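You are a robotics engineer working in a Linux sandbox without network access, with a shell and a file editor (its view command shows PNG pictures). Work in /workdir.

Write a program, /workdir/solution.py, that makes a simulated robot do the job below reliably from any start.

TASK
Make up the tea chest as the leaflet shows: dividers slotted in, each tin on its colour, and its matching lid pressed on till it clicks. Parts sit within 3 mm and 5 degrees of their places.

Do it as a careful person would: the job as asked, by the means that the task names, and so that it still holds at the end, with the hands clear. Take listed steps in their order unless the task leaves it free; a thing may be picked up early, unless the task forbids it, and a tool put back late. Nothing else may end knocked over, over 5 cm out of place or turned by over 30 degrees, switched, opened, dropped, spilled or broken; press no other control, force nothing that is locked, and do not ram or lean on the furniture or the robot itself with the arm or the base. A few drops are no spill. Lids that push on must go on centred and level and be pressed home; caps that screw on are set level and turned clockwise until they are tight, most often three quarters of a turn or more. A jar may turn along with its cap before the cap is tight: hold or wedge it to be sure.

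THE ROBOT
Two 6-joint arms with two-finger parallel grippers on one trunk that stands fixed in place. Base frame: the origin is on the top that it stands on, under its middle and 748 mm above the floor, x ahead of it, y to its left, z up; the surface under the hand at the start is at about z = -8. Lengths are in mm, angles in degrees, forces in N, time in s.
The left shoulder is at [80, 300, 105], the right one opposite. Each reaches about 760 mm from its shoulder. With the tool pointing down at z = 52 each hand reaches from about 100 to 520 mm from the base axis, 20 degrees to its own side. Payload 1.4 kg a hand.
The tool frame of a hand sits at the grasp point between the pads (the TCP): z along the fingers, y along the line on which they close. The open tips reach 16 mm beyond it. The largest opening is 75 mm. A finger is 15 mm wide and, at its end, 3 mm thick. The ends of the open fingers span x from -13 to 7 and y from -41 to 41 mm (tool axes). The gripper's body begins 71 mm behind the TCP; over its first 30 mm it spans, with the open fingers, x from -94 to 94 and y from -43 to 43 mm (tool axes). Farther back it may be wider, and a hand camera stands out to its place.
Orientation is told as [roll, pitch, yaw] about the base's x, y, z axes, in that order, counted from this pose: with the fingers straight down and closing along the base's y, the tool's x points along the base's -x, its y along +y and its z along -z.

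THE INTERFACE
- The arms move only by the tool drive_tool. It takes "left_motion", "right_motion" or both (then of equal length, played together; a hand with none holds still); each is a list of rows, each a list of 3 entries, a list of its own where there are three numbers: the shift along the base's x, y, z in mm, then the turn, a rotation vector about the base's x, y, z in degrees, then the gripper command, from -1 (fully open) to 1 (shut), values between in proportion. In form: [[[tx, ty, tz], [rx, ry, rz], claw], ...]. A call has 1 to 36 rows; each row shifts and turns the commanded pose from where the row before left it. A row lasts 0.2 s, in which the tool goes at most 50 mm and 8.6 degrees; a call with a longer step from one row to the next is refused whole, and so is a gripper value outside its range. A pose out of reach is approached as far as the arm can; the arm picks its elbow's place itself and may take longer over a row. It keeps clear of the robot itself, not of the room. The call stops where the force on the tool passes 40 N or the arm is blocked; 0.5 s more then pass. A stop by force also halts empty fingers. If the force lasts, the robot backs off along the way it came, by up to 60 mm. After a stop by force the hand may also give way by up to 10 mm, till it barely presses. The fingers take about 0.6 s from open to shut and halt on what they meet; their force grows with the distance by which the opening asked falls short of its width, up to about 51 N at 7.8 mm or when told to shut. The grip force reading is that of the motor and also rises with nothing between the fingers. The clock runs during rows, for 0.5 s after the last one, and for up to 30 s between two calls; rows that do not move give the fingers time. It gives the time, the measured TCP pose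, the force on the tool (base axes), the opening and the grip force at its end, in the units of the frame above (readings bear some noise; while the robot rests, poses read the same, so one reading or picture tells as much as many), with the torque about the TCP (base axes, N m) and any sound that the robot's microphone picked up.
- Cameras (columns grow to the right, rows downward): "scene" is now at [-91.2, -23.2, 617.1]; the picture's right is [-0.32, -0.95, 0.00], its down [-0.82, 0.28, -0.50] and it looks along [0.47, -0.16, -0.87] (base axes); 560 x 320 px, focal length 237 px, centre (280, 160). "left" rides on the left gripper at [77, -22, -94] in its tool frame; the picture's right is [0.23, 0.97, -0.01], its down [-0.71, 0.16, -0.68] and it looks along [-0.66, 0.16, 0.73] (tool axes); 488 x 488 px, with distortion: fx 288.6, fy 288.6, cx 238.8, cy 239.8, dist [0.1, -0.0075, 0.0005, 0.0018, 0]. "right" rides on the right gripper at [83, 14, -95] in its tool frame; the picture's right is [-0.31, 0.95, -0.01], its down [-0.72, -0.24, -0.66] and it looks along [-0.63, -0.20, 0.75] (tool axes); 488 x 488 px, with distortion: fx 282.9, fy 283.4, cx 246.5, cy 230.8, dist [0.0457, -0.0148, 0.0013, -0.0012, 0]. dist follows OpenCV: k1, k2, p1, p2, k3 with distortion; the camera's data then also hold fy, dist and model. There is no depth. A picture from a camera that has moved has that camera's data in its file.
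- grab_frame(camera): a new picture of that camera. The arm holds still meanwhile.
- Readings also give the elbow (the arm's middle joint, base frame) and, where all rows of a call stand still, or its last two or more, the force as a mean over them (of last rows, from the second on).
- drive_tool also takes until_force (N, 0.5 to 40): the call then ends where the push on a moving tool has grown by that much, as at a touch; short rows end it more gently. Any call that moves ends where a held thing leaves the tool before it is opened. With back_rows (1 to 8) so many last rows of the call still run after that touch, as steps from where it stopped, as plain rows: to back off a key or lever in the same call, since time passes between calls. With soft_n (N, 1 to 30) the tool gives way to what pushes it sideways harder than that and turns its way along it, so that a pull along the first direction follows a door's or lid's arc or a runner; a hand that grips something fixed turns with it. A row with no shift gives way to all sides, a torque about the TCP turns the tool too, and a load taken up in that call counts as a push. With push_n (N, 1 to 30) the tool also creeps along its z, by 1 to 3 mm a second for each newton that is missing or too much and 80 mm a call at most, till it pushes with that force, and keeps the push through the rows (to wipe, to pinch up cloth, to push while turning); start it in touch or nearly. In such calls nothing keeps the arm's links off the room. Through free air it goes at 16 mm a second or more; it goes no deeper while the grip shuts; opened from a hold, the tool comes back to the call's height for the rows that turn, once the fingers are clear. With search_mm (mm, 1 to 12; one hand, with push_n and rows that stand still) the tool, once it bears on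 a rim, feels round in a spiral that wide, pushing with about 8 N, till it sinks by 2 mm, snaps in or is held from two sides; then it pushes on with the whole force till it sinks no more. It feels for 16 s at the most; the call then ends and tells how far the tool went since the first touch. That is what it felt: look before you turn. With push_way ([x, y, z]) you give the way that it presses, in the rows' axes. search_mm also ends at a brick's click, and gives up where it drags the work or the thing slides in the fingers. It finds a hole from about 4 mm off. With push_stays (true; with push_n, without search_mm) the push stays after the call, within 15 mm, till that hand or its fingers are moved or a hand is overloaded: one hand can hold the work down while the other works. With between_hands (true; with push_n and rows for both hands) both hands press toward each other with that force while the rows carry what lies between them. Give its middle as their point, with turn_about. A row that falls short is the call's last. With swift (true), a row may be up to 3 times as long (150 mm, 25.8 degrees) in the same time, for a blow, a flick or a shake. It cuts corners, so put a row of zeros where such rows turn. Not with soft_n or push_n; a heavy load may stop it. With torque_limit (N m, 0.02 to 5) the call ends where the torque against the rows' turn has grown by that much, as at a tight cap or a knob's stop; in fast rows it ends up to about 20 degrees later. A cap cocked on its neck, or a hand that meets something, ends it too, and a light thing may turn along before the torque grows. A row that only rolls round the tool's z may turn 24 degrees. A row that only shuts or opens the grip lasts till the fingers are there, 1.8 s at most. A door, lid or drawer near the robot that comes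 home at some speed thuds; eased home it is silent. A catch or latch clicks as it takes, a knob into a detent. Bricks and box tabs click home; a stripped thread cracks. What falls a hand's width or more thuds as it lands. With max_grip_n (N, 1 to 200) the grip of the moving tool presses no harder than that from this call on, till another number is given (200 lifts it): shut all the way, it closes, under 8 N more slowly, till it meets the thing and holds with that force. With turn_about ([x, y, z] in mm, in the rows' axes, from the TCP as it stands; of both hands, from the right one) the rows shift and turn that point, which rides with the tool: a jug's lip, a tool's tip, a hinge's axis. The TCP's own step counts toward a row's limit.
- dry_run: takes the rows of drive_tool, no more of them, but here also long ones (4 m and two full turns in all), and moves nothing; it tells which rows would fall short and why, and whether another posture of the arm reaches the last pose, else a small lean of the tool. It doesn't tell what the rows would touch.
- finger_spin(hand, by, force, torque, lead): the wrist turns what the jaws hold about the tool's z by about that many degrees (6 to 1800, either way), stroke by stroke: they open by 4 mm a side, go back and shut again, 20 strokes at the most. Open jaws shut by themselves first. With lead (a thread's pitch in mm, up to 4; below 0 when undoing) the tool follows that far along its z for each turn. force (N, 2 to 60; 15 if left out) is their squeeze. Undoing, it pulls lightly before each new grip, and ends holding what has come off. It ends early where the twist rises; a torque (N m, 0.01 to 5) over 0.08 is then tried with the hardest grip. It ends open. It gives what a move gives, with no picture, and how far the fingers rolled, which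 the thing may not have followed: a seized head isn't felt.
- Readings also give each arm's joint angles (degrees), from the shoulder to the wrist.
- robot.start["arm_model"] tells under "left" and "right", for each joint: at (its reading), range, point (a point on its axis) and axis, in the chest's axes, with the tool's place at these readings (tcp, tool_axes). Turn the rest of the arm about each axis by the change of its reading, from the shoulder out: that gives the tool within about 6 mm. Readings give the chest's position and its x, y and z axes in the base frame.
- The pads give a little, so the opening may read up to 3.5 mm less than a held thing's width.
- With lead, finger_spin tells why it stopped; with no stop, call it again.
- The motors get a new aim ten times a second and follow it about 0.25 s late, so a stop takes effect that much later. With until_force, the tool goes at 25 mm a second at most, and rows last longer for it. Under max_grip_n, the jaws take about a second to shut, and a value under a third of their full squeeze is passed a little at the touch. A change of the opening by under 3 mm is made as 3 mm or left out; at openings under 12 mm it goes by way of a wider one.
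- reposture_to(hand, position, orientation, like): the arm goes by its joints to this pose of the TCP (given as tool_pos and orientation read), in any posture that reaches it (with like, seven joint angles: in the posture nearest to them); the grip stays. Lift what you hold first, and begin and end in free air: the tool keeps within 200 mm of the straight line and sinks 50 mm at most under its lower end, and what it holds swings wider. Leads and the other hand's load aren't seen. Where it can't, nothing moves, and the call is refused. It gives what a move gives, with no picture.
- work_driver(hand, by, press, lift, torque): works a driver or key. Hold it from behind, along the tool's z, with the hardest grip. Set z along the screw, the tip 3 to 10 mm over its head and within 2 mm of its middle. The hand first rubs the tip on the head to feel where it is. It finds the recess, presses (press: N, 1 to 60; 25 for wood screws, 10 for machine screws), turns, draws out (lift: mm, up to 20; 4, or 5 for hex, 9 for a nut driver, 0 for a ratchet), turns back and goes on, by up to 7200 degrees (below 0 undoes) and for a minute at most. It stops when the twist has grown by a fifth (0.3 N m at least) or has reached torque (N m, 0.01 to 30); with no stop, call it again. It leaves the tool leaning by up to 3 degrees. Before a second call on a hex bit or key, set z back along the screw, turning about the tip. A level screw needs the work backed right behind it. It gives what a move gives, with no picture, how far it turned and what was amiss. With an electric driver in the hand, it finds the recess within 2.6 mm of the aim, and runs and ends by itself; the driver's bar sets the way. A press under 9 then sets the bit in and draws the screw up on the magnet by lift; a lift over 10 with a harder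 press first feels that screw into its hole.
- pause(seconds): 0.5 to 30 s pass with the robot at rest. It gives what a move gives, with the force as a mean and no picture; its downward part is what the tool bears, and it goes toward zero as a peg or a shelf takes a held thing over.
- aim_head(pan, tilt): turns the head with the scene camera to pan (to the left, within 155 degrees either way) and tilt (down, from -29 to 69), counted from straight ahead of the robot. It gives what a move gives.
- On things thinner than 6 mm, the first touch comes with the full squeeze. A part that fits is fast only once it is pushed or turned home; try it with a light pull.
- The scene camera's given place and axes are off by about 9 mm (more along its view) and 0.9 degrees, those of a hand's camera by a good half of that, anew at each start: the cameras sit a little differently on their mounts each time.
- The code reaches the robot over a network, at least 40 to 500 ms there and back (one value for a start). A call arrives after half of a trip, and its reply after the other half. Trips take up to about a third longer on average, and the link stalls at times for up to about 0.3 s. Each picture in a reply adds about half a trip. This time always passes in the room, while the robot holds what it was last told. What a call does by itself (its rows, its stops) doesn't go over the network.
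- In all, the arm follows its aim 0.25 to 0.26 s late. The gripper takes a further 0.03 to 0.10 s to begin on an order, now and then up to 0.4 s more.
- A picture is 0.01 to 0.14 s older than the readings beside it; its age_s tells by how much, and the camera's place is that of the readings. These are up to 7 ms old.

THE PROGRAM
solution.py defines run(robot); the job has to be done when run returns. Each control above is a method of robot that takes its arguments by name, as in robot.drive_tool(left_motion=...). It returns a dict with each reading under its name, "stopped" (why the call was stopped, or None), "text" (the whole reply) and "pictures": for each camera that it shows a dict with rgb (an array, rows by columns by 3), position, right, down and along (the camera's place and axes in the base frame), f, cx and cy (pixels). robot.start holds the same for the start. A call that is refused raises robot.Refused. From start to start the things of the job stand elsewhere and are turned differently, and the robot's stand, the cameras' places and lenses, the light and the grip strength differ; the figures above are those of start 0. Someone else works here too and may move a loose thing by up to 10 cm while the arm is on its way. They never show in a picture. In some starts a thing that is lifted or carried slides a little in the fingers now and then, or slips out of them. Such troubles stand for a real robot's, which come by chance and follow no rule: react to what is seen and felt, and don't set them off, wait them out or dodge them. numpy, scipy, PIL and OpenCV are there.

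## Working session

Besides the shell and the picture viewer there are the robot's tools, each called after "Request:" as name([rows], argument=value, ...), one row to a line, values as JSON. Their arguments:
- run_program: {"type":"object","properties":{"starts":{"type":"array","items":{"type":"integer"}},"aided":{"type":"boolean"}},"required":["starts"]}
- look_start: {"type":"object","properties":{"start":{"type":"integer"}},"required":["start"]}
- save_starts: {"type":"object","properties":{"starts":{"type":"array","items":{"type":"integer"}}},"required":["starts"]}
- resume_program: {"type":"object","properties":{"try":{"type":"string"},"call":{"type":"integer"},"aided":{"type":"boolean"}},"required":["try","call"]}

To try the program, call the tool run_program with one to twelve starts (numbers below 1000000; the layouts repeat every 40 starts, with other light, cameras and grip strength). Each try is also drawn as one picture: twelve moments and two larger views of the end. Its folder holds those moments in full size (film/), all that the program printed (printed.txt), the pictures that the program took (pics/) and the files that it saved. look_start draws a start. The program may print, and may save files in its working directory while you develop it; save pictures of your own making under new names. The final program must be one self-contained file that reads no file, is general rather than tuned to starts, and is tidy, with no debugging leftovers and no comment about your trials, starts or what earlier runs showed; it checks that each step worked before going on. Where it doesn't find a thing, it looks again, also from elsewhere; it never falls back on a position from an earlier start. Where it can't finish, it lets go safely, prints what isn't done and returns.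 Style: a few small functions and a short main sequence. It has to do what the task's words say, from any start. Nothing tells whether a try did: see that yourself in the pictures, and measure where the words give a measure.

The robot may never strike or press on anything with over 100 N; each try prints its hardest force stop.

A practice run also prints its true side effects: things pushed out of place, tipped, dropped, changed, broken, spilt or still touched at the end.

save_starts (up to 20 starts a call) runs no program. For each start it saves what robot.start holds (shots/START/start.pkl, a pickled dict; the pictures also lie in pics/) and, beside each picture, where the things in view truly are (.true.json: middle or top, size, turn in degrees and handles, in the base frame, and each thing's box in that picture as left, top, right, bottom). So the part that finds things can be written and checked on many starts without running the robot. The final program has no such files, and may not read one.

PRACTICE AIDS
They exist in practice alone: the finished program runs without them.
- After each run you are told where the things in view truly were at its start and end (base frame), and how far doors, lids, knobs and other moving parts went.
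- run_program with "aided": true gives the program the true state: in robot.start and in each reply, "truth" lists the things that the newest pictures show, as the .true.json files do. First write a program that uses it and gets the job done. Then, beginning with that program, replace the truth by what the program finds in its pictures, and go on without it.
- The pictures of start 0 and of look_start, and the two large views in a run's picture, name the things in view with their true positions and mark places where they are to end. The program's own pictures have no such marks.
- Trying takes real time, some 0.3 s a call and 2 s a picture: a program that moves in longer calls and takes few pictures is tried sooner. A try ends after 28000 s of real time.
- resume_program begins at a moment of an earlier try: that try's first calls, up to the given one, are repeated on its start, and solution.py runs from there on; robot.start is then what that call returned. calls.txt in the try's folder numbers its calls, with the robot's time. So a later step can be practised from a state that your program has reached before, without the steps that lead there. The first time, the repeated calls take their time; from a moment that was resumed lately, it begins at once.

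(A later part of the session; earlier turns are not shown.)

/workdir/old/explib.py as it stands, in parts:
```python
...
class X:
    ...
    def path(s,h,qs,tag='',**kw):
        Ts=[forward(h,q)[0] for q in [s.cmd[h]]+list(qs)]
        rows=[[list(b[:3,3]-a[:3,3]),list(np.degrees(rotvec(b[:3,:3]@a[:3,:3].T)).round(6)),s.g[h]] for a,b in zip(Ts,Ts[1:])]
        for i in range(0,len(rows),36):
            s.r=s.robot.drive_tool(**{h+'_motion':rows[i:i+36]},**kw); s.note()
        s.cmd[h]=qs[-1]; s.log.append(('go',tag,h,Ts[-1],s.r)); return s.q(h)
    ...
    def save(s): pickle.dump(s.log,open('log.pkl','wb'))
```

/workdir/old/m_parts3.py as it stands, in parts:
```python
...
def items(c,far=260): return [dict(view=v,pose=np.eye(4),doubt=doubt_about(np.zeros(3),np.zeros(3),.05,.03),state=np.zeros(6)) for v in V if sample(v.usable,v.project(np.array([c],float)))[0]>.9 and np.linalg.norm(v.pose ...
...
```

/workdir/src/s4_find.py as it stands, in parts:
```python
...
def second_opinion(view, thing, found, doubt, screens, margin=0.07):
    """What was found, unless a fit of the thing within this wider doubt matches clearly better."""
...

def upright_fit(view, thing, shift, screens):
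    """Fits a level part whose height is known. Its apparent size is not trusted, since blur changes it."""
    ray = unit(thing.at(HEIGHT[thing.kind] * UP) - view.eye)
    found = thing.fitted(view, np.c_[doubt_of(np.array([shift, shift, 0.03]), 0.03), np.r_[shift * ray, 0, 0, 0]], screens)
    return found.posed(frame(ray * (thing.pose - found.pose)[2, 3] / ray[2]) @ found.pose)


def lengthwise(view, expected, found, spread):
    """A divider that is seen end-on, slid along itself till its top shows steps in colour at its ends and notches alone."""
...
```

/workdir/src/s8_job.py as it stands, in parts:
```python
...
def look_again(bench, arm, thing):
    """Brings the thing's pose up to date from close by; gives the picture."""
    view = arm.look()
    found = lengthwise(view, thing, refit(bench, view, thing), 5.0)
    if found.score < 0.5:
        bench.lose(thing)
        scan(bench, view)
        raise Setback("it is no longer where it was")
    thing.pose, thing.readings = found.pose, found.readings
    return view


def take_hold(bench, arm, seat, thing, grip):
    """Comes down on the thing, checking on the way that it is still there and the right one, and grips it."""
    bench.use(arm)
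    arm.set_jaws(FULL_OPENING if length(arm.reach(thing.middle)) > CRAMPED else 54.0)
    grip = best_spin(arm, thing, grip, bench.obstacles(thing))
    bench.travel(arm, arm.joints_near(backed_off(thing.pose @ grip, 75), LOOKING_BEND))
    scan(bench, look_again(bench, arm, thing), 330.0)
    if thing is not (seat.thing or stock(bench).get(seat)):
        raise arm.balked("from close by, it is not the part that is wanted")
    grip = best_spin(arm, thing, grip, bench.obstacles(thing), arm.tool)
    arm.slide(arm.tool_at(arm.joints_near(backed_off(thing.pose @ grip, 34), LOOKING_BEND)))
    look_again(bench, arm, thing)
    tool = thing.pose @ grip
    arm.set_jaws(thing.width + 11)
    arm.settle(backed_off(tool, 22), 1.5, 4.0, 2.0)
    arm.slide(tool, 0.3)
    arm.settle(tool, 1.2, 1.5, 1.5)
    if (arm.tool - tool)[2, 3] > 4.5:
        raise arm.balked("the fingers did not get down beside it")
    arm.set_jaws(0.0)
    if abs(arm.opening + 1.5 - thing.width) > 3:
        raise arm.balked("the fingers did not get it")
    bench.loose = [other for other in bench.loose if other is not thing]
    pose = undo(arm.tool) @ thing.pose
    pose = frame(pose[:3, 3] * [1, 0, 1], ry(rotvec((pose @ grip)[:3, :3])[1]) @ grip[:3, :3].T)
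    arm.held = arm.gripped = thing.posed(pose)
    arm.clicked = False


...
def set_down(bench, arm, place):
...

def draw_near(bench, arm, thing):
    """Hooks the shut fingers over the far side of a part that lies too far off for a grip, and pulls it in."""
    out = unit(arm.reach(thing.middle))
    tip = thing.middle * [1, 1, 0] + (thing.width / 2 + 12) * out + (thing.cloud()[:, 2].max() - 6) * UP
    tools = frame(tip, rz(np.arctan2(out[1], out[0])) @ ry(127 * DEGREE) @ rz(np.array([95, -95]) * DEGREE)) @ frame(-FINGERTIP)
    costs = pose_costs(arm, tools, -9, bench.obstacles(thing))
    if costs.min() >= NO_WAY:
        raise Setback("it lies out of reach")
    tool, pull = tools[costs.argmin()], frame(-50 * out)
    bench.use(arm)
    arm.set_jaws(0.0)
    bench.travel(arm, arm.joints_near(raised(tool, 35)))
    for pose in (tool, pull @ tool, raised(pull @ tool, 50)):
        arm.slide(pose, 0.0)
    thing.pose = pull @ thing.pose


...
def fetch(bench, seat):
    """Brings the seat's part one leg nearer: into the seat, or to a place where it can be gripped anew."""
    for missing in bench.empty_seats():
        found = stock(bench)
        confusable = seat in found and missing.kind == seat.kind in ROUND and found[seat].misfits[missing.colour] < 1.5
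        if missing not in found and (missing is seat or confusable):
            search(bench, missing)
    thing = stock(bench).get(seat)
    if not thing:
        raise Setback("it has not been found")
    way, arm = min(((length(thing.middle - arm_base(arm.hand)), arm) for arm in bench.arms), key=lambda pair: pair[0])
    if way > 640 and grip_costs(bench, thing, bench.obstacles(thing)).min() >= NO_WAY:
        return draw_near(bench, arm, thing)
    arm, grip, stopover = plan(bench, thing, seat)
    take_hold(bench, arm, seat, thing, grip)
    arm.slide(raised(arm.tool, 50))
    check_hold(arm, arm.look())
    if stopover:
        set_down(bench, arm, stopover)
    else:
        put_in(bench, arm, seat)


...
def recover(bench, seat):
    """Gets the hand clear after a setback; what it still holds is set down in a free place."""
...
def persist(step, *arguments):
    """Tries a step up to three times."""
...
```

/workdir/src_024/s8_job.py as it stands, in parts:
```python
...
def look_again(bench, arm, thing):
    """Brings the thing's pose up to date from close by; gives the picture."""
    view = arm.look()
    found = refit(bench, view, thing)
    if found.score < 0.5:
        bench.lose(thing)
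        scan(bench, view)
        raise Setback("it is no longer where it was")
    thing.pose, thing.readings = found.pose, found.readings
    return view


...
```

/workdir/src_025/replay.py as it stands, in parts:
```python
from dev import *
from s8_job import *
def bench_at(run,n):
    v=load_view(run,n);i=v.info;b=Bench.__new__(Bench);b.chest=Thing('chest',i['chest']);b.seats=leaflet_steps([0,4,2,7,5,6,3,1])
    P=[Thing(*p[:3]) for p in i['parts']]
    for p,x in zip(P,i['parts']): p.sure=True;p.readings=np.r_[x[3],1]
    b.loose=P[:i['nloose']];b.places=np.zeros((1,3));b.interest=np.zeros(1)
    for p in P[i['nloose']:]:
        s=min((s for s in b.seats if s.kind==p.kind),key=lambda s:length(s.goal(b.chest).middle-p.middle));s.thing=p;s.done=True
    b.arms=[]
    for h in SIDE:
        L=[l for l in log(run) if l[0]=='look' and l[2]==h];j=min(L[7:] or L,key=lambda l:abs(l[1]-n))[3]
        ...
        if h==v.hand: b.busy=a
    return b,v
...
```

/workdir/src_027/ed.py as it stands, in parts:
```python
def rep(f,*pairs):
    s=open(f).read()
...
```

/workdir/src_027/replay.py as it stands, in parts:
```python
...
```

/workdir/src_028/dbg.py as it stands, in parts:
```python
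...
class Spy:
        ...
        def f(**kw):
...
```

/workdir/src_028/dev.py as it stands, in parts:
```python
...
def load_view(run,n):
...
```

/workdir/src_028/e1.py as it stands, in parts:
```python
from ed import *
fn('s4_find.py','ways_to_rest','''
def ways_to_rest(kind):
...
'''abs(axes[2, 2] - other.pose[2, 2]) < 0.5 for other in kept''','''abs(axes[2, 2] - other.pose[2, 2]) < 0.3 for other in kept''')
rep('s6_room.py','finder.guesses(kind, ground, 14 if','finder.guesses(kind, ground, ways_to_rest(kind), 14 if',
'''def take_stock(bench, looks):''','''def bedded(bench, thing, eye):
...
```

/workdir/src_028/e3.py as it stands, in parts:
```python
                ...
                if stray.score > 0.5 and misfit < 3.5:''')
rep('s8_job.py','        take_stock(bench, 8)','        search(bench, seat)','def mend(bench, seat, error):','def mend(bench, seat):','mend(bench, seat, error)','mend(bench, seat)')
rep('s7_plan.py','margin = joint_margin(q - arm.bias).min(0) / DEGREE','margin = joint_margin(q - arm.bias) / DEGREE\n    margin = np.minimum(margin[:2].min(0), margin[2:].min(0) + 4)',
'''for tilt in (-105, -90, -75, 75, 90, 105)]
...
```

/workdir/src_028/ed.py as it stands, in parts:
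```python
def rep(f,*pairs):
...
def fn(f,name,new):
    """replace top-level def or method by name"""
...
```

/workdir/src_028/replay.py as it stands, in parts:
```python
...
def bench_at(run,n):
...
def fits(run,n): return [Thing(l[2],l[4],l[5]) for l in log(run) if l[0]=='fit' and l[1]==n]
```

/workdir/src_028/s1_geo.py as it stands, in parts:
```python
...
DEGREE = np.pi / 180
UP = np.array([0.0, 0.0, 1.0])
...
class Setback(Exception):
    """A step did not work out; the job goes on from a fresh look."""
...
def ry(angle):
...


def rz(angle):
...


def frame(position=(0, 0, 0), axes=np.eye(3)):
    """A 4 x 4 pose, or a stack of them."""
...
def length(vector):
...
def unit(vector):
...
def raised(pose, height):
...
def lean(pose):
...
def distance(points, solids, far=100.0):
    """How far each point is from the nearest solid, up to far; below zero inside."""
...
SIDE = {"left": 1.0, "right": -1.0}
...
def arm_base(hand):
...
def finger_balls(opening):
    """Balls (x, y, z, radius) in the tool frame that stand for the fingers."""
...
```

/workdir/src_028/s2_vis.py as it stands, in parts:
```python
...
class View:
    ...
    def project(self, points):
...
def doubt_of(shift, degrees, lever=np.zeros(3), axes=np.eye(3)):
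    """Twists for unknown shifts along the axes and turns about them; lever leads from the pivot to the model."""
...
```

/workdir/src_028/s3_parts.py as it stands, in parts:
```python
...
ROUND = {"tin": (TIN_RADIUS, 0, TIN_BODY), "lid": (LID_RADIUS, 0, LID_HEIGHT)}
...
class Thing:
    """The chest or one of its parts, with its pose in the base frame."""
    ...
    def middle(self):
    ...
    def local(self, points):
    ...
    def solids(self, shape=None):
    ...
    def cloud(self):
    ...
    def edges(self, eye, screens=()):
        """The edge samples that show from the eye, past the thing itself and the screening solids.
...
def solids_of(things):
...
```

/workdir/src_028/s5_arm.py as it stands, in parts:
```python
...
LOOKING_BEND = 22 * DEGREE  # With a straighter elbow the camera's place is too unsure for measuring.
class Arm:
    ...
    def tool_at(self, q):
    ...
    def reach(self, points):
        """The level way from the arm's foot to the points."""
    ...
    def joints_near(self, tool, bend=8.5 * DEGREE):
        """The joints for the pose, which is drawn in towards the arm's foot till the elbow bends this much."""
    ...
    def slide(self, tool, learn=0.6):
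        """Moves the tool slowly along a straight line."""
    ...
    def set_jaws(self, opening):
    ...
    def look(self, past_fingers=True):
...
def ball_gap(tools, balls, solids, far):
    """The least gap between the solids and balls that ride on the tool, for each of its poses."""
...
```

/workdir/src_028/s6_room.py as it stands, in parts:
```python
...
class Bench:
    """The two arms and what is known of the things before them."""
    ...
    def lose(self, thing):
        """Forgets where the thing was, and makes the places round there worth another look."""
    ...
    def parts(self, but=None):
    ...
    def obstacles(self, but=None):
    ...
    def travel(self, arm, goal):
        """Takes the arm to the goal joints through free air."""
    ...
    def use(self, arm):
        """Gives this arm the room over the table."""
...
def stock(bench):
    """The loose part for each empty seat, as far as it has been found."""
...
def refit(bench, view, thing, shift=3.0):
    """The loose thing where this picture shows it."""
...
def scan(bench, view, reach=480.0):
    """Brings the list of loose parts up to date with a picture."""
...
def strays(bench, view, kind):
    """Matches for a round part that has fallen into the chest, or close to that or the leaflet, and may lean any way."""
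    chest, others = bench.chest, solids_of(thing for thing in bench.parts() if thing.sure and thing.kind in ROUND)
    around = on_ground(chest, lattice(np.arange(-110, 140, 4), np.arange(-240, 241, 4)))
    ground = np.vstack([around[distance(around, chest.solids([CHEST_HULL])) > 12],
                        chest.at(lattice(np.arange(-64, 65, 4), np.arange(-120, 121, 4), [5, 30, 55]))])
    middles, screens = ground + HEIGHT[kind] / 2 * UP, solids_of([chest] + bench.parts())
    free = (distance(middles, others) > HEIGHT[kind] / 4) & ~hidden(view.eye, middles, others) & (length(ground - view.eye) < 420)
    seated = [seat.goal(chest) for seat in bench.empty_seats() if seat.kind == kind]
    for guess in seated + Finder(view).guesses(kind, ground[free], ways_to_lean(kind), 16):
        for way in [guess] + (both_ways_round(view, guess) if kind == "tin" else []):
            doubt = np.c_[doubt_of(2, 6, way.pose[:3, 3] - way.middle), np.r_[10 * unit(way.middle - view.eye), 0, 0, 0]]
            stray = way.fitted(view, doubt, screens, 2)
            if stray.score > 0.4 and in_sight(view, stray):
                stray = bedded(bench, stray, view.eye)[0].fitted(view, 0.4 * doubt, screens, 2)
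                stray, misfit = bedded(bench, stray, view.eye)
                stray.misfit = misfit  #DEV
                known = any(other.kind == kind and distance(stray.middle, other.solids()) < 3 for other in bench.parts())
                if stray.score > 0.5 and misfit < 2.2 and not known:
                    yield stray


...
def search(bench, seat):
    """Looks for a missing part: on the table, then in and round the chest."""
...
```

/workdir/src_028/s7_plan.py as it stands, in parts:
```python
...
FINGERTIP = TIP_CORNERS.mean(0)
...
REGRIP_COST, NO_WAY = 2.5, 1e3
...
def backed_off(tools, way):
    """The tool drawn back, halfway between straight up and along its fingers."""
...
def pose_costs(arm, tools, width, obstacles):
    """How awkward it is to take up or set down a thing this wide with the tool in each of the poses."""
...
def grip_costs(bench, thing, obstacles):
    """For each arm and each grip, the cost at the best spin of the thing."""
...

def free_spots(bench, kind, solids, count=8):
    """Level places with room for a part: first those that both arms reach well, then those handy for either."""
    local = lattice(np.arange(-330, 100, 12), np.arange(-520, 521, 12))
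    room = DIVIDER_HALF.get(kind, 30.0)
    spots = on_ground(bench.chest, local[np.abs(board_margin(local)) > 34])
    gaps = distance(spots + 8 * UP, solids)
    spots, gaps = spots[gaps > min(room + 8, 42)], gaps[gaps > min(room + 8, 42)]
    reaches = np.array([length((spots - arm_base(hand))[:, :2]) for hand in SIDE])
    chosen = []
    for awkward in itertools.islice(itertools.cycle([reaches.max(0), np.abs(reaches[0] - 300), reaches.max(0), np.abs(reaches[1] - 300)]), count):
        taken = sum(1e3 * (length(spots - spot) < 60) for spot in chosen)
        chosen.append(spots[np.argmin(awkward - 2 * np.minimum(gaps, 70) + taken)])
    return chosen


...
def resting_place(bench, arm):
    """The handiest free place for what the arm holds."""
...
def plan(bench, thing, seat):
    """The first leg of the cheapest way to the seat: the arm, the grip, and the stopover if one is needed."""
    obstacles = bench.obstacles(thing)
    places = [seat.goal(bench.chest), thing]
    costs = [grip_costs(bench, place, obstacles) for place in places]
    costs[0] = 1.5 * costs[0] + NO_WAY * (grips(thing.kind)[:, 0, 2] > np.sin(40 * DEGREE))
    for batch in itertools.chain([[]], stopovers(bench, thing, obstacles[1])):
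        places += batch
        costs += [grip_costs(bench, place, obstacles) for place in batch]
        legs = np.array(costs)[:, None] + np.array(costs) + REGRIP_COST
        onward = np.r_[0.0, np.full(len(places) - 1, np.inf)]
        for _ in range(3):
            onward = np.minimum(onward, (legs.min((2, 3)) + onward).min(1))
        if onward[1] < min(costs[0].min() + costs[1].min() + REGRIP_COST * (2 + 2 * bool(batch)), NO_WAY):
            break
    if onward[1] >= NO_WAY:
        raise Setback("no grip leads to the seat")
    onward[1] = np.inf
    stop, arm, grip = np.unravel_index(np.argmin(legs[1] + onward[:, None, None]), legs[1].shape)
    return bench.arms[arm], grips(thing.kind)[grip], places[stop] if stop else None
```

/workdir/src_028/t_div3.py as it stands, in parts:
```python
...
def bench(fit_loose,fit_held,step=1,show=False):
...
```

View /workdir/pics/m.png

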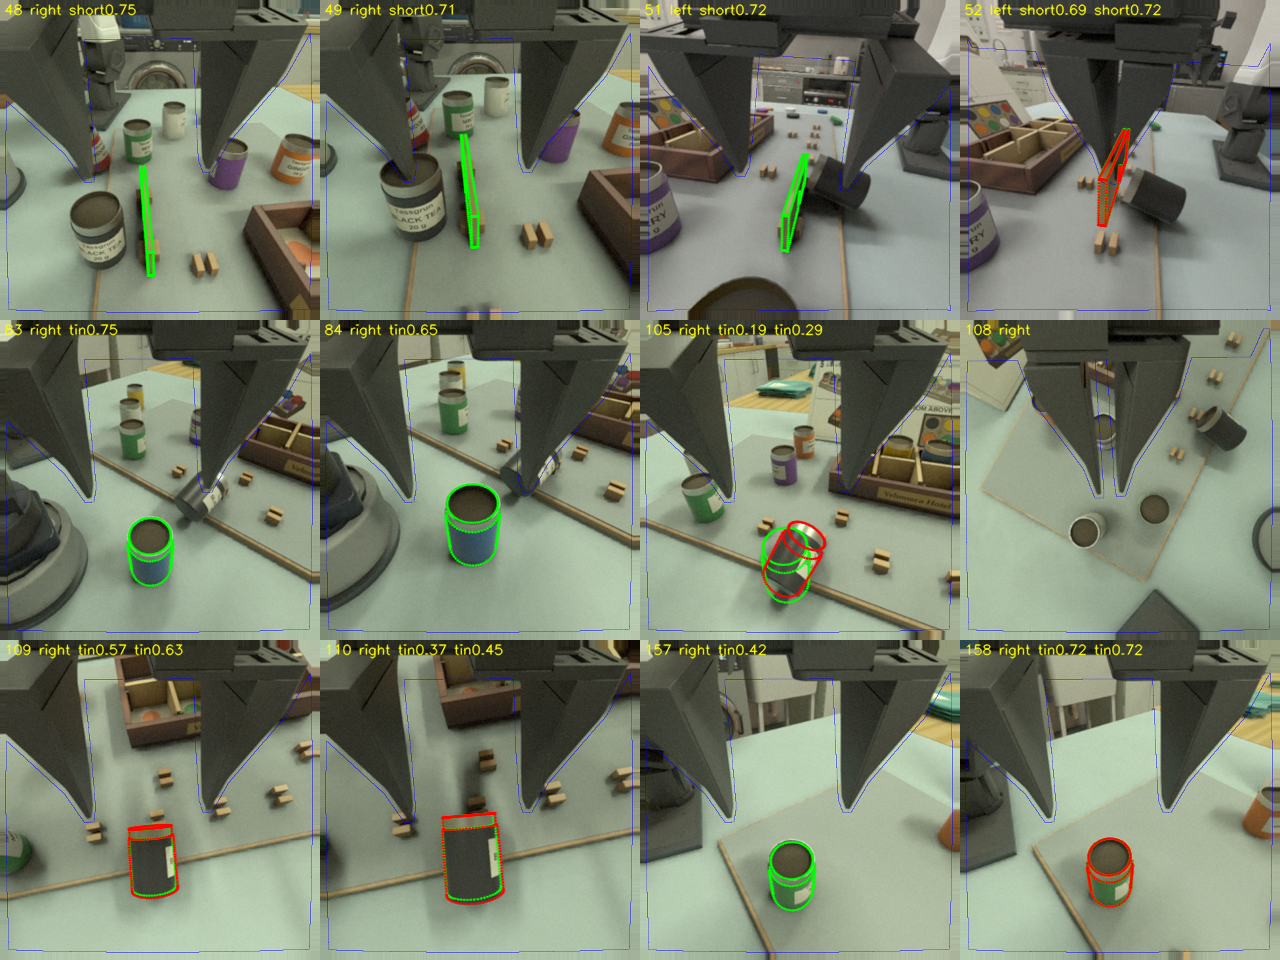

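```bash
cd /workdir/src; export OMP_NUM_THREADS=1; ../tools/ev.sh 029_102 48 49 . | head -14; ../tools/ev.sh 029_102 53 61 "over|sink|SETB|fit short" | cut -c1-80; cat s3_parts.py; cat > /tmp/t.py <<'E'
import sys;sys.path.insert(0,'/workdir/src')
from replay import *
R='029_start102'
b,v=bench_at(R,49);t=fits(R,49)[0];o=min(b.loose,key=lambda x:length(x.middle-t.middle));a=b.busy
S=b.obstacles(o)[1]
print('open gap',ball_gap(a.tool,finger_balls(75),S,30.))
for w in (0,10,20,34): print(w,ball_gap(backed_off(a.tool,-w),finger_balls(o.width+9),S,30.))
print([x.middle.round() for x in b.loose if length(x.middle-t.middle)<70])
E
python /tmp/t.py
```

```text
[p48] fit short 0.75 [-0.1 0.9 -0.2 0.8 -0.4 -0.1]
[p48] scan right 17 17 + [] - []
[p49] fit short 0.71 [-0.9 2 0.1 0.1 0.9 0.3]
[p49] set_jaws 15.6 [ 0.5 0.6 1.8 0.5 -0.3 -0 ] open 14.9
[p49] settle 3 [-6.8 -5.4 -9.5 -1.8 2.2 -0.1]
[p49] settle 3 [ -4.9 -5.1 -16.6 -2 1.3 0.2]
[p49] SETBACK the fingers did not get down beside it
[p49] set_jaws 24.9 [ 1.8 0.7 0.2 0.1 -0.6 -0.1] open 25.0
[p49] PLAN short divider short [213 -20 23] ln1 s0.69 left tilt 22 x -23
[p49] set_jaws 75.0 [ 0.1 0 0.1 0 -0 -0 ] open 74.5
[p53] fit short 0.69 [ 0.1 0 0.5 -0.1 0 -0.7]
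[p53] fit short 0.74 [-2 -0.8 1.7 -0.5 1.3 -0.5]
[p54] fit short 0.73 [-0.1 0.2 1 -0.4 0.2 -0.3]
[p54] fit short 0.75 [-0.8 -0.2 2.5 -0.1 -0.5 -0.3]
[p55] fit short 0.41 [ 1.1 0.4 0.4 0.6 -0.1 1.1]
[p55] fit short 0.70 [ 3.5 0.6 1 -0.2 0.3 -0 ]
[p56] fit short 0.29 [ 2.3 0.7 0.5 0.6 -1.2 0.5]
[p56] fit short 0.67 [ 6.3 1.4 0.7 -0.1 0.5 0 ]
[p56] over [ 0.4 0.3 34.4 0.5 -0.1 0 ]
[p56] sink 10.9 [ 0.7 -0.5 -2.9 0.9 -0.2 -0.1] open 3.8
[p57] fit short 0.41 [ 1.1 0.6 0.5 0.8 -0 1.2]
[p57] fit short 0.65 [ 6.6 1.3 2.6 0.6 -1.8 0 ]
[p57] over [ 1.2 0.2 31.6 1.4 -0.3 -0.1]
[p58] fit short 0.47 [1.6 0.2 0 0.8 0.2 0.3]
[p58] fit short 0.68 [ 5.1 1.2 -1.4 -0.4 1.8 -0.1]
[p59] fit short 0.41 [1.1 0.5 0.3 0.8 0.1 1.1]
[p59] fit short 0.70 [ 5.4 1.2 -0.4 -0.2 0.8 -0.1]
[p60] fit short 0.43 [ 2.1 0.7 0.4 0.8 -0.5 0.7]
[p60] fit short 0.69 [ 5.4 1.2 -0.7 -0.3 1.1 -0.2]
[p60] over [-0.2 0.2 35.2 -0 0.6 -0.1]
[p60] sink 11.7 [ 0.8 -1.2 -2.4 1.3 -0.9 -0.3] open 3.8
[p61] fit short 0.33 [ 0.6 0 0.4 -0 0 0.2]
[p61] fit short 0.65 [ 6.9 1.3 2.9 1.5 -4.5 -0.5]
[p61] SETBACK there is no room for the hand
from s2_vis import *  #DEV


# ---------------------------------------------------------------- the kit
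# Sizes are nominal; Thing.scale holds the measured size of this kit. The chest's frame lies in the middle of its
# floor, x to the back and y to the left. A part's frame lies in the middle of its foot, x along a divider.

PITCH, INNER_X, INNER_Y, WALL, RIM = 57.0, 54.9, 111.9, 7.05, 31.8
BOARD, TABLE, BOARD_X, BOARD_HALF = -6.0, -16.2, -54.0, (156.0, 368.0)
DIVIDER_HALF, DIVIDER_HEIGHT, DIVIDER_THICK = {"long": 110.6, "short": 53.6}, 37.8, 4.7
TIN_RADIUS, TIN_BODY, TIN_HEIGHT, NECK_RADIUS, MOUTH_RADIUS = 21.1, 47.4, 56.6, 19.9, 18.6
LID_RADIUS, LID_HEIGHT, LID_SEAT = 21.3, 12.4, 47.9
CELLS = [(x * PITCH, y * PITCH) for x in (0.5, -0.5) for y in (-1.5, -0.5, 0.5, 1.5)]
DOTS = [np.array([x + 5.12, y, 0.0]) for x, y in CELLS]
CHEST_HULL = block((-INNER_X - WALL, -INNER_Y - WALL, BOARD), (INNER_X + WALL, INNER_Y + WALL, RIM))
RACK_FEET = [(-111, side * 79) for side in (1, -1)] + [(-159, y + side * 31) for y in (-138, 0, 138) for side in (1, -1)]


def chest_shape():
    outer_x, outer_y = INNER_X + WALL, INNER_Y + WALL
    solids = [block((-INNER_X, -INNER_Y, BOARD), (INNER_X, INNER_Y, 0))]
    edges = [oblong(INNER_X, INNER_Y, 0, sign=-1), oblong(INNER_X, INNER_Y, RIM), oblong(outer_x, outer_y, RIM),
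             oblong(outer_x, outer_y, BOARD, 6.0, sign=1)]
    edges += [ring(dot, 12.18, 24) for dot in DOTS]
    for side in (1, -1):
        solids += [block((side * INNER_X, -outer_y, BOARD), (side * outer_x, outer_y, RIM)),
                   block((-outer_x, side * INNER_Y, BOARD), (outer_x, side * outer_y, RIM)),
                   block((-6.8, side * (INNER_Y - 4.8), 0), (6.8, side * (INNER_Y + 1), RIM + 0.2))]
        solids += [block((side * (INNER_X - 4.8), y - 6.8, 0), (side * (INNER_X + 1), y + 6.8, RIM + 0.2))
                   for y in (-PITCH, 0, PITCH)]
        edges += [line((side * outer_x, y, BOARD), (side * outer_x, y, RIM)) for y in (outer_y, -outer_y)]
    return solids, np.vstack(edges)


def divider_shape(kind):
    end, top, half = DIVIDER_HALF[kind], DIVIDER_HEIGHT, DIVIDER_THICK / 2
    notch = [(-4.3, 0), (-2.8, 4), (-2.8, top / 2), (2.8, top / 2), (2.8, 4), (4.3, 0)]
    cuts, cut_side = ((-PITCH, 0, PITCH), top) if kind == "long" else ((0,), 0.0)
    face = [(-end, top), (-end, 0)] + [(cut + x, z) for cut in cuts for x, z in notch] + [(end, 0), (end, top)]
    face = [(x, abs(cut_side - z)) for x, z in face]
    edges = [loop([(x, y, z) for x, z in face]) for y in (half, -half)]
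    corners = [(x, np.clip(z, 1.1, top - 0.4)) for x, z in face if abs(x) == end or z == top]
    edges += [line((x, -half, z), (x, half, z), 1.0) for x, z in corners]
    limits = [-end] + [cut + side * 2.8 for cut in cuts for side in (-1, 1)] + [end]
    solids = [block((a, -half, 0), (b, half, top)) for a, b in zip(limits[::2], limits[1::2])]
    return solids + [block((-end, -half, top - cut_side), (end, half, top / 2))], np.vstack(edges)


def tin_shape():
    edges = [ring(0 * UP, TIN_RADIUS), ring(LID_SEAT * UP, NECK_RADIUS + 0.3), ring(TIN_HEIGHT * UP, MOUTH_RADIUS, 80, 1)]
    return [drum(TIN_RADIUS, 0, TIN_BODY), drum(NECK_RADIUS, 0, TIN_HEIGHT)], np.vstack(edges)


def lid_shape():
    return [drum(LID_RADIUS, 0, LID_HEIGHT)], np.vstack([ring(z * UP, LID_RADIUS, 72) for z in (0, LID_HEIGHT)])


SHAPES = {"chest": chest_shape(), "long": divider_shape("long"), "short": divider_shape("short"),
          "tin": tin_shape(), "lid": lid_shape()}
ROUND = {"tin": (TIN_RADIUS, 0, TIN_BODY), "lid": (LID_RADIUS, 0, LID_HEIGHT)}
HEIGHT = {"chest": RIM, "long": DIVIDER_HEIGHT, "short": DIVIDER_HEIGHT, "tin": TIN_HEIGHT, "lid": LID_HEIGHT}


class Thing:
    """The chest or one of its parts, with its pose in the base frame."""
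    scale = 1.0

    def __init__(self, kind, pose, score=0.0):
        self.kind, self.pose, self.score = kind, pose, score
        self.readings, self.sure, self.snug = np.full(9, 1e-3), False, False

    @property
    def misfits(self):
        """How badly it matches each colour: readings holds their weighted sums and the sum of the weights."""
        return self.readings[:-1] / self.readings[-1]

    @property
    def height(self):
        return HEIGHT[self.kind] * self.scale

    @property
    def width(self):
        return (2 * ROUND[self.kind][0] if self.kind in ROUND else DIVIDER_THICK) * self.scale

    @property
    def on_side(self):
        return bool(abs(self.pose[2, 2]) < 0.55)

    @property
    def middle(self):
        return move(self.pose, UP * self.height / 2)

    def at(self, points):
        return move(self.pose, np.multiply(points, self.scale))

    def local(self, points):
        return move(undo(self.pose), points) / self.scale

    def solids(self, shape=None):
        return [(is_round, self.pose @ frame(pose[:3, 3] * self.scale, pose[:3, :3]), half * self.scale)
                for is_round, pose, half in shape or SHAPES[self.kind][0]]

    def cloud(self):
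        return self.at(SHAPES[self.kind][1][::3, :3])

    def edges(self, eye, screens=()):
        """The edge samples that show from the eye, past the thing itself and the screening solids.

        From close by, a divider's short edges count several times. A lid that is snug on its tin shows no lower edge."""
        solids, edges = SHAPES[self.kind]
        local_eye = self.local(eye)
        if self.kind in DIVIDER_HALF and length(local_eye) < 240:
            edges = np.repeat(edges, np.where(edges[:, 4] > 0.9, 5, 1), 0)
        if self.kind in ROUND:
            edges = np.vstack([edges[edges[:, 2] >= self.snug], flanks(local_eye, *ROUND[self.kind])])
        if self.kind == "tin" and local_eye[2] < TIN_HEIGHT + 0.2 * length(local_eye):
            edges = np.vstack([edges, ring(TIN_HEIGHT * UP, NECK_RADIUS), flanks(local_eye, NECK_RADIUS, TIN_BODY, TIN_HEIGHT)])
        edges = edges[~hidden(local_eye, edges[:, :3], solids, -0.1)]
        edges = carried(self.pose, np.c_[edges[:, :3] * self.scale, edges[:, 3:]])
        return edges[~hidden(eye, edges[:, :3], screens, 0.3)]

    def posed(self, pose):
        twin = copy.copy(self)
        twin.pose = pose
        return twin

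    def fitted(self, view, doubt, screens=(), rounds=3):
        """A copy of the thing where the picture shows it, scored by the share of its edges that were found."""
        pose, share = fit(view, lambda guess: self.posed(guess).edges(view.eye, screens), self.pose, doubt, rounds)
        found = self.posed(pose)
        found.score = share
        return found


def solids_of(things):
    return [solid for thing in things for solid in thing.solids()]
open gap -0.17269704941966735
0 11.015291365723074
10 9.518277030420704
20 8.172346464121027
34 3.8665372891606093
[array([179., -53.,  34.]), array([213., -21.,  23.])]
```

```bash
cd /workdir/src; export OMP_NUM_THREADS=1; cat show.py; cat > /tmp/t.py <<'E'
import sys;sys.path.insert(0,'/workdir/src')
from replay import *
from PIL import Image
out=[]
for R,n in (('029_start102',54),('029_start102',56),('029_start102',57),('029_start112',49),('029_start112',50),('029_start112',51)):
    b,v=bench_at(R,n);F=[f for f in fits(R,n) if f.kind!='chest'];t=F[-1]
    im=(np.clip(v.rgb,0,1)*255).astype(np.uint8) if v.rgb.max()<2 else v.rgb.astype(np.uint8)
    if '102' in R:
        c=v.project(t.middle[None])[0].astype(int);x0,y0=np.clip(c-100,0,288);k=2.1;im=cv2.resize(im[y0:y0+200,x0:x0+200],(420,420),interpolation=cv2.INTER_CUBIC)
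    else: x0=y0=0;k=420/488;im=cv2.resize(im,(420,420))
    for p in v.project(t.edges(v.eye)[::4,:3]): cv2.circle(im,tuple(((p-[x0,y0]+.5)*k-.5).round().astype(int)),0,(0,255,0),-1)
    out.append(im);print(n,[round(f.score,2) for f in F],v.info['opening'])
Image.fromarray(np.vstack([np.hstack(out[:3]),np.hstack(out[3:])])).save('/workdir/pics/m.png')
E
python /tmp/t.py; ../tools/ev.sh 029_112 48 51 . | head -24
```

```text
# show.py run cols size n[:zoomkind] ...   draws the logged fits of picture n
from dev import *
import sys
run=[d.split('/')[-1] for d in glob.glob('/workdir/runs/'+sys.argv[1].replace('_','_start').zfill(0))][0];cols=int(sys.argv[2]);S=int(sys.argv[3]);ims=[]
for a in sys.argv[4:]:
    n,_,z=a.partition(':');plain=n.endswith('p');n=int(n.rstrip('p'));v=load_view(run,n)
    F=[l for l in LOGS[run] if l[0]=='fit' and l[1]==n];T=[Thing(l[2],l[4],l[5]) for l in F]
    box=((243.5,243.5),244)
    if z=='h': box=(v.project(move(v.info['tool'],[0,0,20])),110)
    elif z and z[0].isdigit(): x,y,h=map(int,z.split(','));box=((487-x,487-y),h)
    elif z: t=[t for t in T if t.kind==z][-1];box=(v.project(t.middle),283*(45 if t.kind in ROUND else 80)/length(t.middle-v.eye))
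    ims.append(draw(v,[] if plain else [t.edges(v.eye) for t in T],box=box,size=S,text=f'{n} {v.hand} '+' '.join(f'{t.kind}{t.score:.2f}' for t in T[:5])))
grid(ims,cols)
54 [np.float64(0.73), np.float64(0.75)] 3.8
56 [np.float64(0.29), np.float64(0.67)] 3.8
57 [np.float64(0.41), np.float64(0.65)] 3.8
49 [np.float64(0.87)] 73.6
50 [np.float64(0.22), np.float64(0.22)] 3.9
51 [np.float64(0.87)] 73.6
[p48] fit long 0.86 [ 2.3 0.3 -0.4 0.2 -0.3 -0.2]
[p48] scan left 20 20 + [] - []
[p49] fit long 0.87 [-0.4 0.3 -0.3 0 0.1 -0.2]
[p49] set_jaws 15.7 [-0 0.1 0 -0 0.1 0.2] open 15.1
[p49] settle 1 [ 0.9 -1 0.9 -0.2 -0.4 -0.2]
[p49] settle 0 [-0.3 0.2 0.4 -0.2 -0.2 -0.1]
[p49] set_jaws 0.0 [-0.1 0.3 -0 -0.1 0.1 0.1] open 3.9
[p50] fit long 0.22 [ 0.3 -0.5 0.1 0.4 -0.6 -0.4]
[p50] fit long 0.22 [ 0.4 0.1 -0 1 -0.7 -0.3]
[p50] SETBACK it does not sit well in the fingers
[p50] call 145 dry_run ['every row is in reach']
[p50] settle 1 [-0 0.3 -1.5 0.5 -0.1 -0.1]
[p50] set_jaws 12.7 [-0.1 -0 0.4 0 0.1 0 ] open 12.7
[p50] PLAN long divider long [103 57 12] ln0 s0.77 left tilt 6 x -28
[p50] set_jaws 75.0 [-0.3 -0.1 0 -0 -0 -0.1] open 73.6
[p50] call 152 dry_run ['every row is in reach']
[p51] fit long 0.87 [ 0.3 0.3 -0.2 -0.1 0.3 0.1]
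[p51] scan left 20 20 + [] - []
[p51] call 155 dry_run ['every row is in reach']
```

View /workdir/pics/m.png

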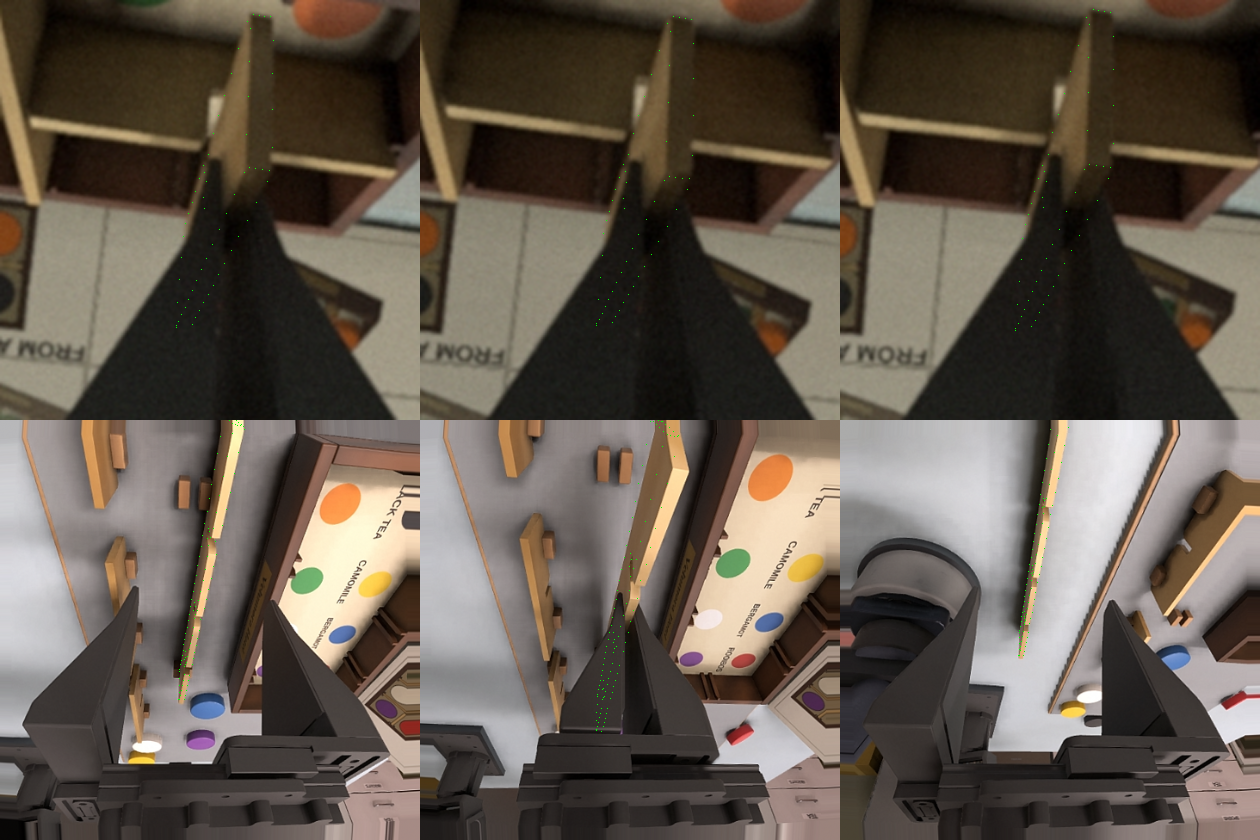

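```bash
cd /workdir/src; export OMP_NUM_THREADS=1; cp -r /workdir/src /workdir/src_029; cat > /tmp/e.py <<'E'
import sys;sys.path.insert(0,'/workdir/src')
from ed import *
fn('s8_job.py','draw_near','''
def draw_near(bench, arm, thing):
    """Hooks the shut fingers over the far side of a part that lies too far off for a grip, and pulls it in."""
    (hook, pull), expected = best_pull(arm, thing, bench.obstacles(thing)), thing.middle
    bench.use(arm)
    arm.set_jaws(0.0)
    bench.travel(arm, arm.joints_near(raised(hook, 35)))
    look_again(bench, arm, thing)
    hook = frame(thing.middle - expected) @ hook
    bench.lose(thing)
    for pose in (hook, pull @ hook, raised(pull @ hook, 60)):
        arm.slide(pose, 0.0)
    scan(bench, arm.look(), 330.0)
''')
rep('s8_job.py','way > 640','way > 560',
'''    found = lengthwise(view, thing, refit(bench, view, thing), 5.0)
    if found.score < 0.5:
''','''    found = refit(bench, view, thing)
    if found.score < 0.6 and thing.kind in ROUND:
        found = second_opinion(view, found, found, depth_doubt(view, found, 3), solids_of([bench.chest] + bench.parts(thing)), 0.1)
    found = lengthwise(view, thing, found, 5.0)
    if found.score < 0.5:
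''',
'''    arm.slide(arm.tool_at(arm.joints_near(backed_off(thing.pose @ grip, 34), LOOKING_BEND)))
''','''    arm.slide(close_outlook(arm, thing.pose @ grip, bench.obstacles(thing)[1]))
''')
rep('s7_plan.py','''def free_spots(''','''def close_outlook(arm, tool, solids):
    """A pose just short of this grip at which the fingers keep clear of the solids, both wide open and as they close."""
    fingers = np.vstack([finger_balls(opening) for opening in np.linspace(15, arm.opening, 5)])
    for way in (34, 42, 50, 58):
        outlook = arm.tool_at(arm.joints_near(backed_off(tool, way), LOOKING_BEND))
        if ball_gap(outlook, fingers, solids, 10.0) > 7:
            break
    return outlook


def best_pull(arm, thing, obstacles):
    """The tool's pose behind a far part, and the shift that brings the part nearest without its meeting anything."""
    out, options = unit(arm.reach(thing.middle)), []
    for aside, share in itertools.product(np.arange(-60, 61, 15) * DEGREE, (1.0, 0.5, 0.0)):
        way = -rz(aside) @ out
        tip = thing.middle * [1, 1, 0] - (thing.width / 2 + 12) * way + (thing.cloud()[:, 2].max() - 6) * UP
        axes = rz(np.arctan2(out[1], out[0]) + share * aside) @ ry(127 * DEGREE) @ rz(np.array([95, -95]) * DEGREE)
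        hooks = frame(tip, axes) @ frame(-FINGERTIP)
        gaps = [min(distance(thing.cloud() + step * way, obstacles[1]).min(), 10) for step in (15, 30, 45)]
        costs = pose_costs(arm, hooks, -9, obstacles) + 20 * (1 + way @ out) + 10 * ((1 - share) * aside) ** 2 + 30 - sum(gaps)
        options.append((costs.min(), hooks[costs.argmin()], frame(55 * way)))
    cost, hook, pull = min(options, key=lambda option: option[0])
    if cost >= NO_WAY:
        raise Setback("it lies out of reach")
    return hook, pull


def free_spots(''',
'''    if onward[1] >= NO_WAY:
''','''    if onward[1] >= NO_WAY:
        bench.lose(thing)
''')
rep('s4_find.py','''def upright_fit(''','''def depth_doubt(view, thing, degrees):
    """The doubt about a part that may lie nearer or farther along the line of sight, and lean otherwise."""
    return np.c_[doubt_of(2, degrees, thing.pose[:3, 3] - thing.middle), np.r_[10 * unit(thing.middle - view.eye), 0, 0, 0]]


def upright_fit(''')
rep('s6_room.py','''            doubt = np.c_[doubt_of(2, 6, way.pose[:3, 3] - way.middle), np.r_[10 * unit(way.middle - view.eye), 0, 0, 0]]
''','''            doubt = depth_doubt(view, way, 6)
''','np.arange(-110, 140, 4), np.arange(-240, 241, 4)','np.arange(-250, 140, 4), np.arange(-408, 409, 4)',
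'has fallen into the chest, or close to that or the leaflet, and may lean any way','has fallen into the chest, onto the board or against its edge, and may lean any way')
E
python /tmp/e.py; cat > /tmp/t.py <<'E'
import sys,time;sys.path.insert(0,'/workdir/src')
from replay import *
R='029_start102'
for n in (105,109,110,157):
    b,v=bench_at(R,n);v.rgb=np.float32(v.rgb);a=b.busy;a.look=lambda:v;t=fits(R,n)[0];o=min(b.loose,key=lambda x:length(x.middle-t.middle));m=o.middle
    f=refit(b,v,o);g=second_opinion(v,f,f,depth_doubt(v,f,3),solids_of([b.chest]+b.parts(o)),.1);print(n,m.round(),f.score.round(2),g.score.round(2),g.middle.round(),lean(g.pose)/DEGREE)
b,v=bench_at(R,49);t=fits(R,49)[0];o=min(b.loose,key=lambda x:length(x.middle-t.middle));a=b.busy
print((close_outlook(a,backed_off(a.tool,-34),b.obstacles(o)[1])-a.tool)[:3,3])
b,v=bench_at(R,118);V=[load_view(R,n) for n in range(111,119)]
for x in V: x.rgb=np.float32(x.rgb)
import s6_room
s6_room.take_stock=lambda *a:V;b.in_chest=0
seat=[s for s in b.seats if s.name=='black tin'][0];t0=time.time();search(b,seat);t=stock(b).get(seat);print(time.time()-t0,t and (t.middle,t.score,lean(t.pose)/DEGREE))
R='029_start101';b,v=bench_at(R,159);a=b.arms[1];o=min(b.loose,key=lambda x:length(x.middle-[722,-495,0]))
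for p in ([722,-495],[714,-493],[689,-486],[676,-487],[660,-500],[650,-510]):
    o.pose[:2,3]=p;h,pull=best_pull(a,o,b.obstacles(o));print(p,b.chest.local(o.middle).round(),grip_costs(b,o,b.obstacles(o)).min().round(1),h[:3,3].round(),h[:3,2],pull[:3,3].round(),pose_costs(a,h[None],-9,b.obstacles(o)))
E
python /tmp/t.py
```

```text
105 [179. -53.  34.] 0.29 0.29 [180. -52.  30.] 30.239739150489502
109 [180. -55.  18.] 0.57 0.68 [180. -53.  26.] 73.57362645350149
110 [182. -52.  20.] 0.45 0.45 [180. -52.  27.] 73.3702921770368
157 [182. 102.  26.] 0.43 0.7 [181.  99.  34.] 1.0461935564962415
[ 0.17 -0.84  7.95]
76.86016988754272 (array([179.87, -50.85,  23.7 ]), np.float64(0.7856090759284521), np.float64(72.24754264856806))
[722, -495] [  45. -425.  -10.] 1000.0 [ 743. -495.    7.] [ 0.8  -0.02 -0.6 ] [-55.   1.   0.] [6.51]
[714, -493] [  39. -420.  -10.] 1000.0 [ 735. -493.    7.] [ 0.8  -0.02 -0.6 ] [-55.   1.   0.] [6.43]
[689, -486] [  22. -402.  -10.] 1000.0 [ 709. -478.    7.] [ 0.8  -0.02 -0.6 ] [-53. -13.   0.] [5.54]
[676, -487] [  11. -396.  -10.] 1000.0 [ 693. -473.    7.] [ 0.79  0.08 -0.6 ] [-49. -26.   0.] [6.07]
[660, -500] [  -9. -399.  -10.] 1000.0 [ 678. -485.    7.] [ 0.8   0.06 -0.6 ] [-49. -25.   0.] [6.67]
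[650, -510] [ -22. -402.  -10.] 1000.0 [ 671. -502.    7.] [ 0.8  -0.06 -0.6 ] [-54. -10.   0.] [6.32]
```

```bash
cd /workdir/src; export OMP_NUM_THREADS=1; python - <<'E'
from ed import *
rep('s7_plan.py','''        gaps = [min(distance(thing.cloud() + step * way, obstacles[1]).min(), 10) for step in (15, 30, 45)]
''','''        squeeze = sum(max(10 - distance(thing.cloud() + step * way, obstacles[1]).min(), 0) for step in (15, 30, 45, 55))
''',' + 30 - sum(gaps)',' + squeeze')
E
cat > /tmp/t.py <<'E'
import sys,time;sys.path.insert(0,'/workdir/src')
from replay import *
R='029_start102';P=None
for n in (109,110):
    b,v=bench_at(R,n);v.rgb=np.float32(v.rgb);a=b.busy;a.look=lambda:v;t=fits(R,n)[0];o=min(b.loose,key=lambda x:length(x.middle-t.middle))
    if P is not None: o.pose=P
    f=refit(b,v,o);g=second_opinion(v,f,f,depth_doubt(v,f,3),solids_of([b.chest]+b.parts(o)),.1);print(n,f.score.round(2),g.score.round(2),g.middle.round(),lean(g.pose)/DEGREE);P=g.pose
R='029_start101';b,v=bench_at(R,159);a=b.arms[1];o=min(b.loose,key=lambda x:length(x.middle-[722,-495,0]))
for d in (560,580,600,610,620,630):
    o.pose[:2,3]=np.array([60,-300])+d*unit(np.array([.7,-.7]));print(d,grip_costs(b,o,(b.obstacles(o)[0],b.chest.solids())).min().round(1),end='; ')
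for p in ([722,-495],[689,-486],[668,-484]):
    o.pose[:2,3]=p;print()
    for k in range(6):
        c=grip_costs(b,o,b.obstacles(o)).min();print(o.middle[:2].round(),b.chest.local(o.middle)[1].round(),length(a.reach(o.middle)).round(),c.round(1),end=' | ')
        if c<NO_WAY: break
        h,pull=best_pull(a,o,b.obstacles(o));o.pose[:3,3]+=pull[:3,3]*.7
        y=b.chest.local(o.middle)[1]
        if y>-389.5: o.pose[:3,3]-=b.chest.pose[:3,1]*(y+389.5)*Thing.scale
E
python /tmp/t.py; cat drop.py
```

```text
109 0.57 0.68 [180. -53.  26.] 73.5755463305723
110 0.5 0.5 [180. -52.  27.] 73.42554783641455
560 1.5; 580 1.9; 600 2.6; 610 2.7; 620 4.9; 630 5.1; 
[ 722. -495.] -425.0 690.0 1000.0 | [ 684. -494.] -406.0 653.0 1000.0 | [ 646. -503.] -394.0 620.0 1000.0 | [ 611. -519.] -391.0 593.0 6.8 | 
[ 689. -486.] -402.0 656.0 1000.0 | [ 655. -504.] -400.0 629.0 1000.0 | [ 621. -521.] -397.0 603.0 3.4 | 
[ 668. -484.] -389.0 635.0 1000.0 | [ 640. -510.] -397.0 617.0 6.2 | from dbg import *  #DEV
LIMIT[:]=[5200,45];DROPPED=set()
@wrap(None,'line_up')
def _drop(f,b,arm,seat,*a):
    k=b.seats.index(seat)
    if seat not in DROPPED and k in(4,6,7,9,10,13,18):
        DROPPED.add(seat);g=np.random.default_rng(int(abs(b.chest.pose[1,3])*10)+k);d=np.r_[g.uniform(-22,22,2),0]
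        arm.slide(frame(d)@arm.tool);arm.set_jaws(62);arm.slide(raised(arm.tool,45));arm.set_jaws(0);say('PLAN DROP',seat.name,d.round());raise Setback('dropped on purpose')
    return f(b,arm,seat,*a)
```

```bash
cd /workdir/src; export OMP_NUM_THREADS=1; grep -H "PLAN draw" ../runs/0[12]*/dbg.txt | cut -c9-110; cat > far.py <<'E'
from dbg import *  #DEV
def _run(robot):
    bench = Bench(robot)
    persist(calibrate, bench)
    persist(take_stock, bench, 28)
    far=[s for s,t in stock(bench).items() if min(length(t.middle-arm_base(h)) for h in SIDE)>610]
    for seat in far:
        for k in range(8):
            try: fetch(bench,seat)
            except KeyError: print('held',seat.name,k);break
            except Setback as e: print(e);recover(bench,seat)
def put_in(bench,arm,seat):
    set_down(bench,arm,resting_place(bench,arm));raise KeyError
E
../build.sh s[1-9]_*.py dbg.py far.py
```

```text
021_start21/dbg.txt:[3934s p448] PLAN draw black lid [ 720. -494.    1.] ln1 s0.91
029_start101/dbg.txt:[1331s p159] PLAN draw black lid [ 722. -495.   -3.] ln0 s0.92
029_start101/dbg.txt:[1350s p159] PLAN draw black lid [ 674. -481.   -3.] ln0 s0.92
029_start101/dbg.txt:[1660s p194] PLAN draw orange lid [ 656. -538.    1.] ln1 s0.89
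029_start101/dbg.txt:[1807s p208] PLAN draw black lid [ 686. -487.    1.] ln1 s0.88
2116 ../solution.py
```

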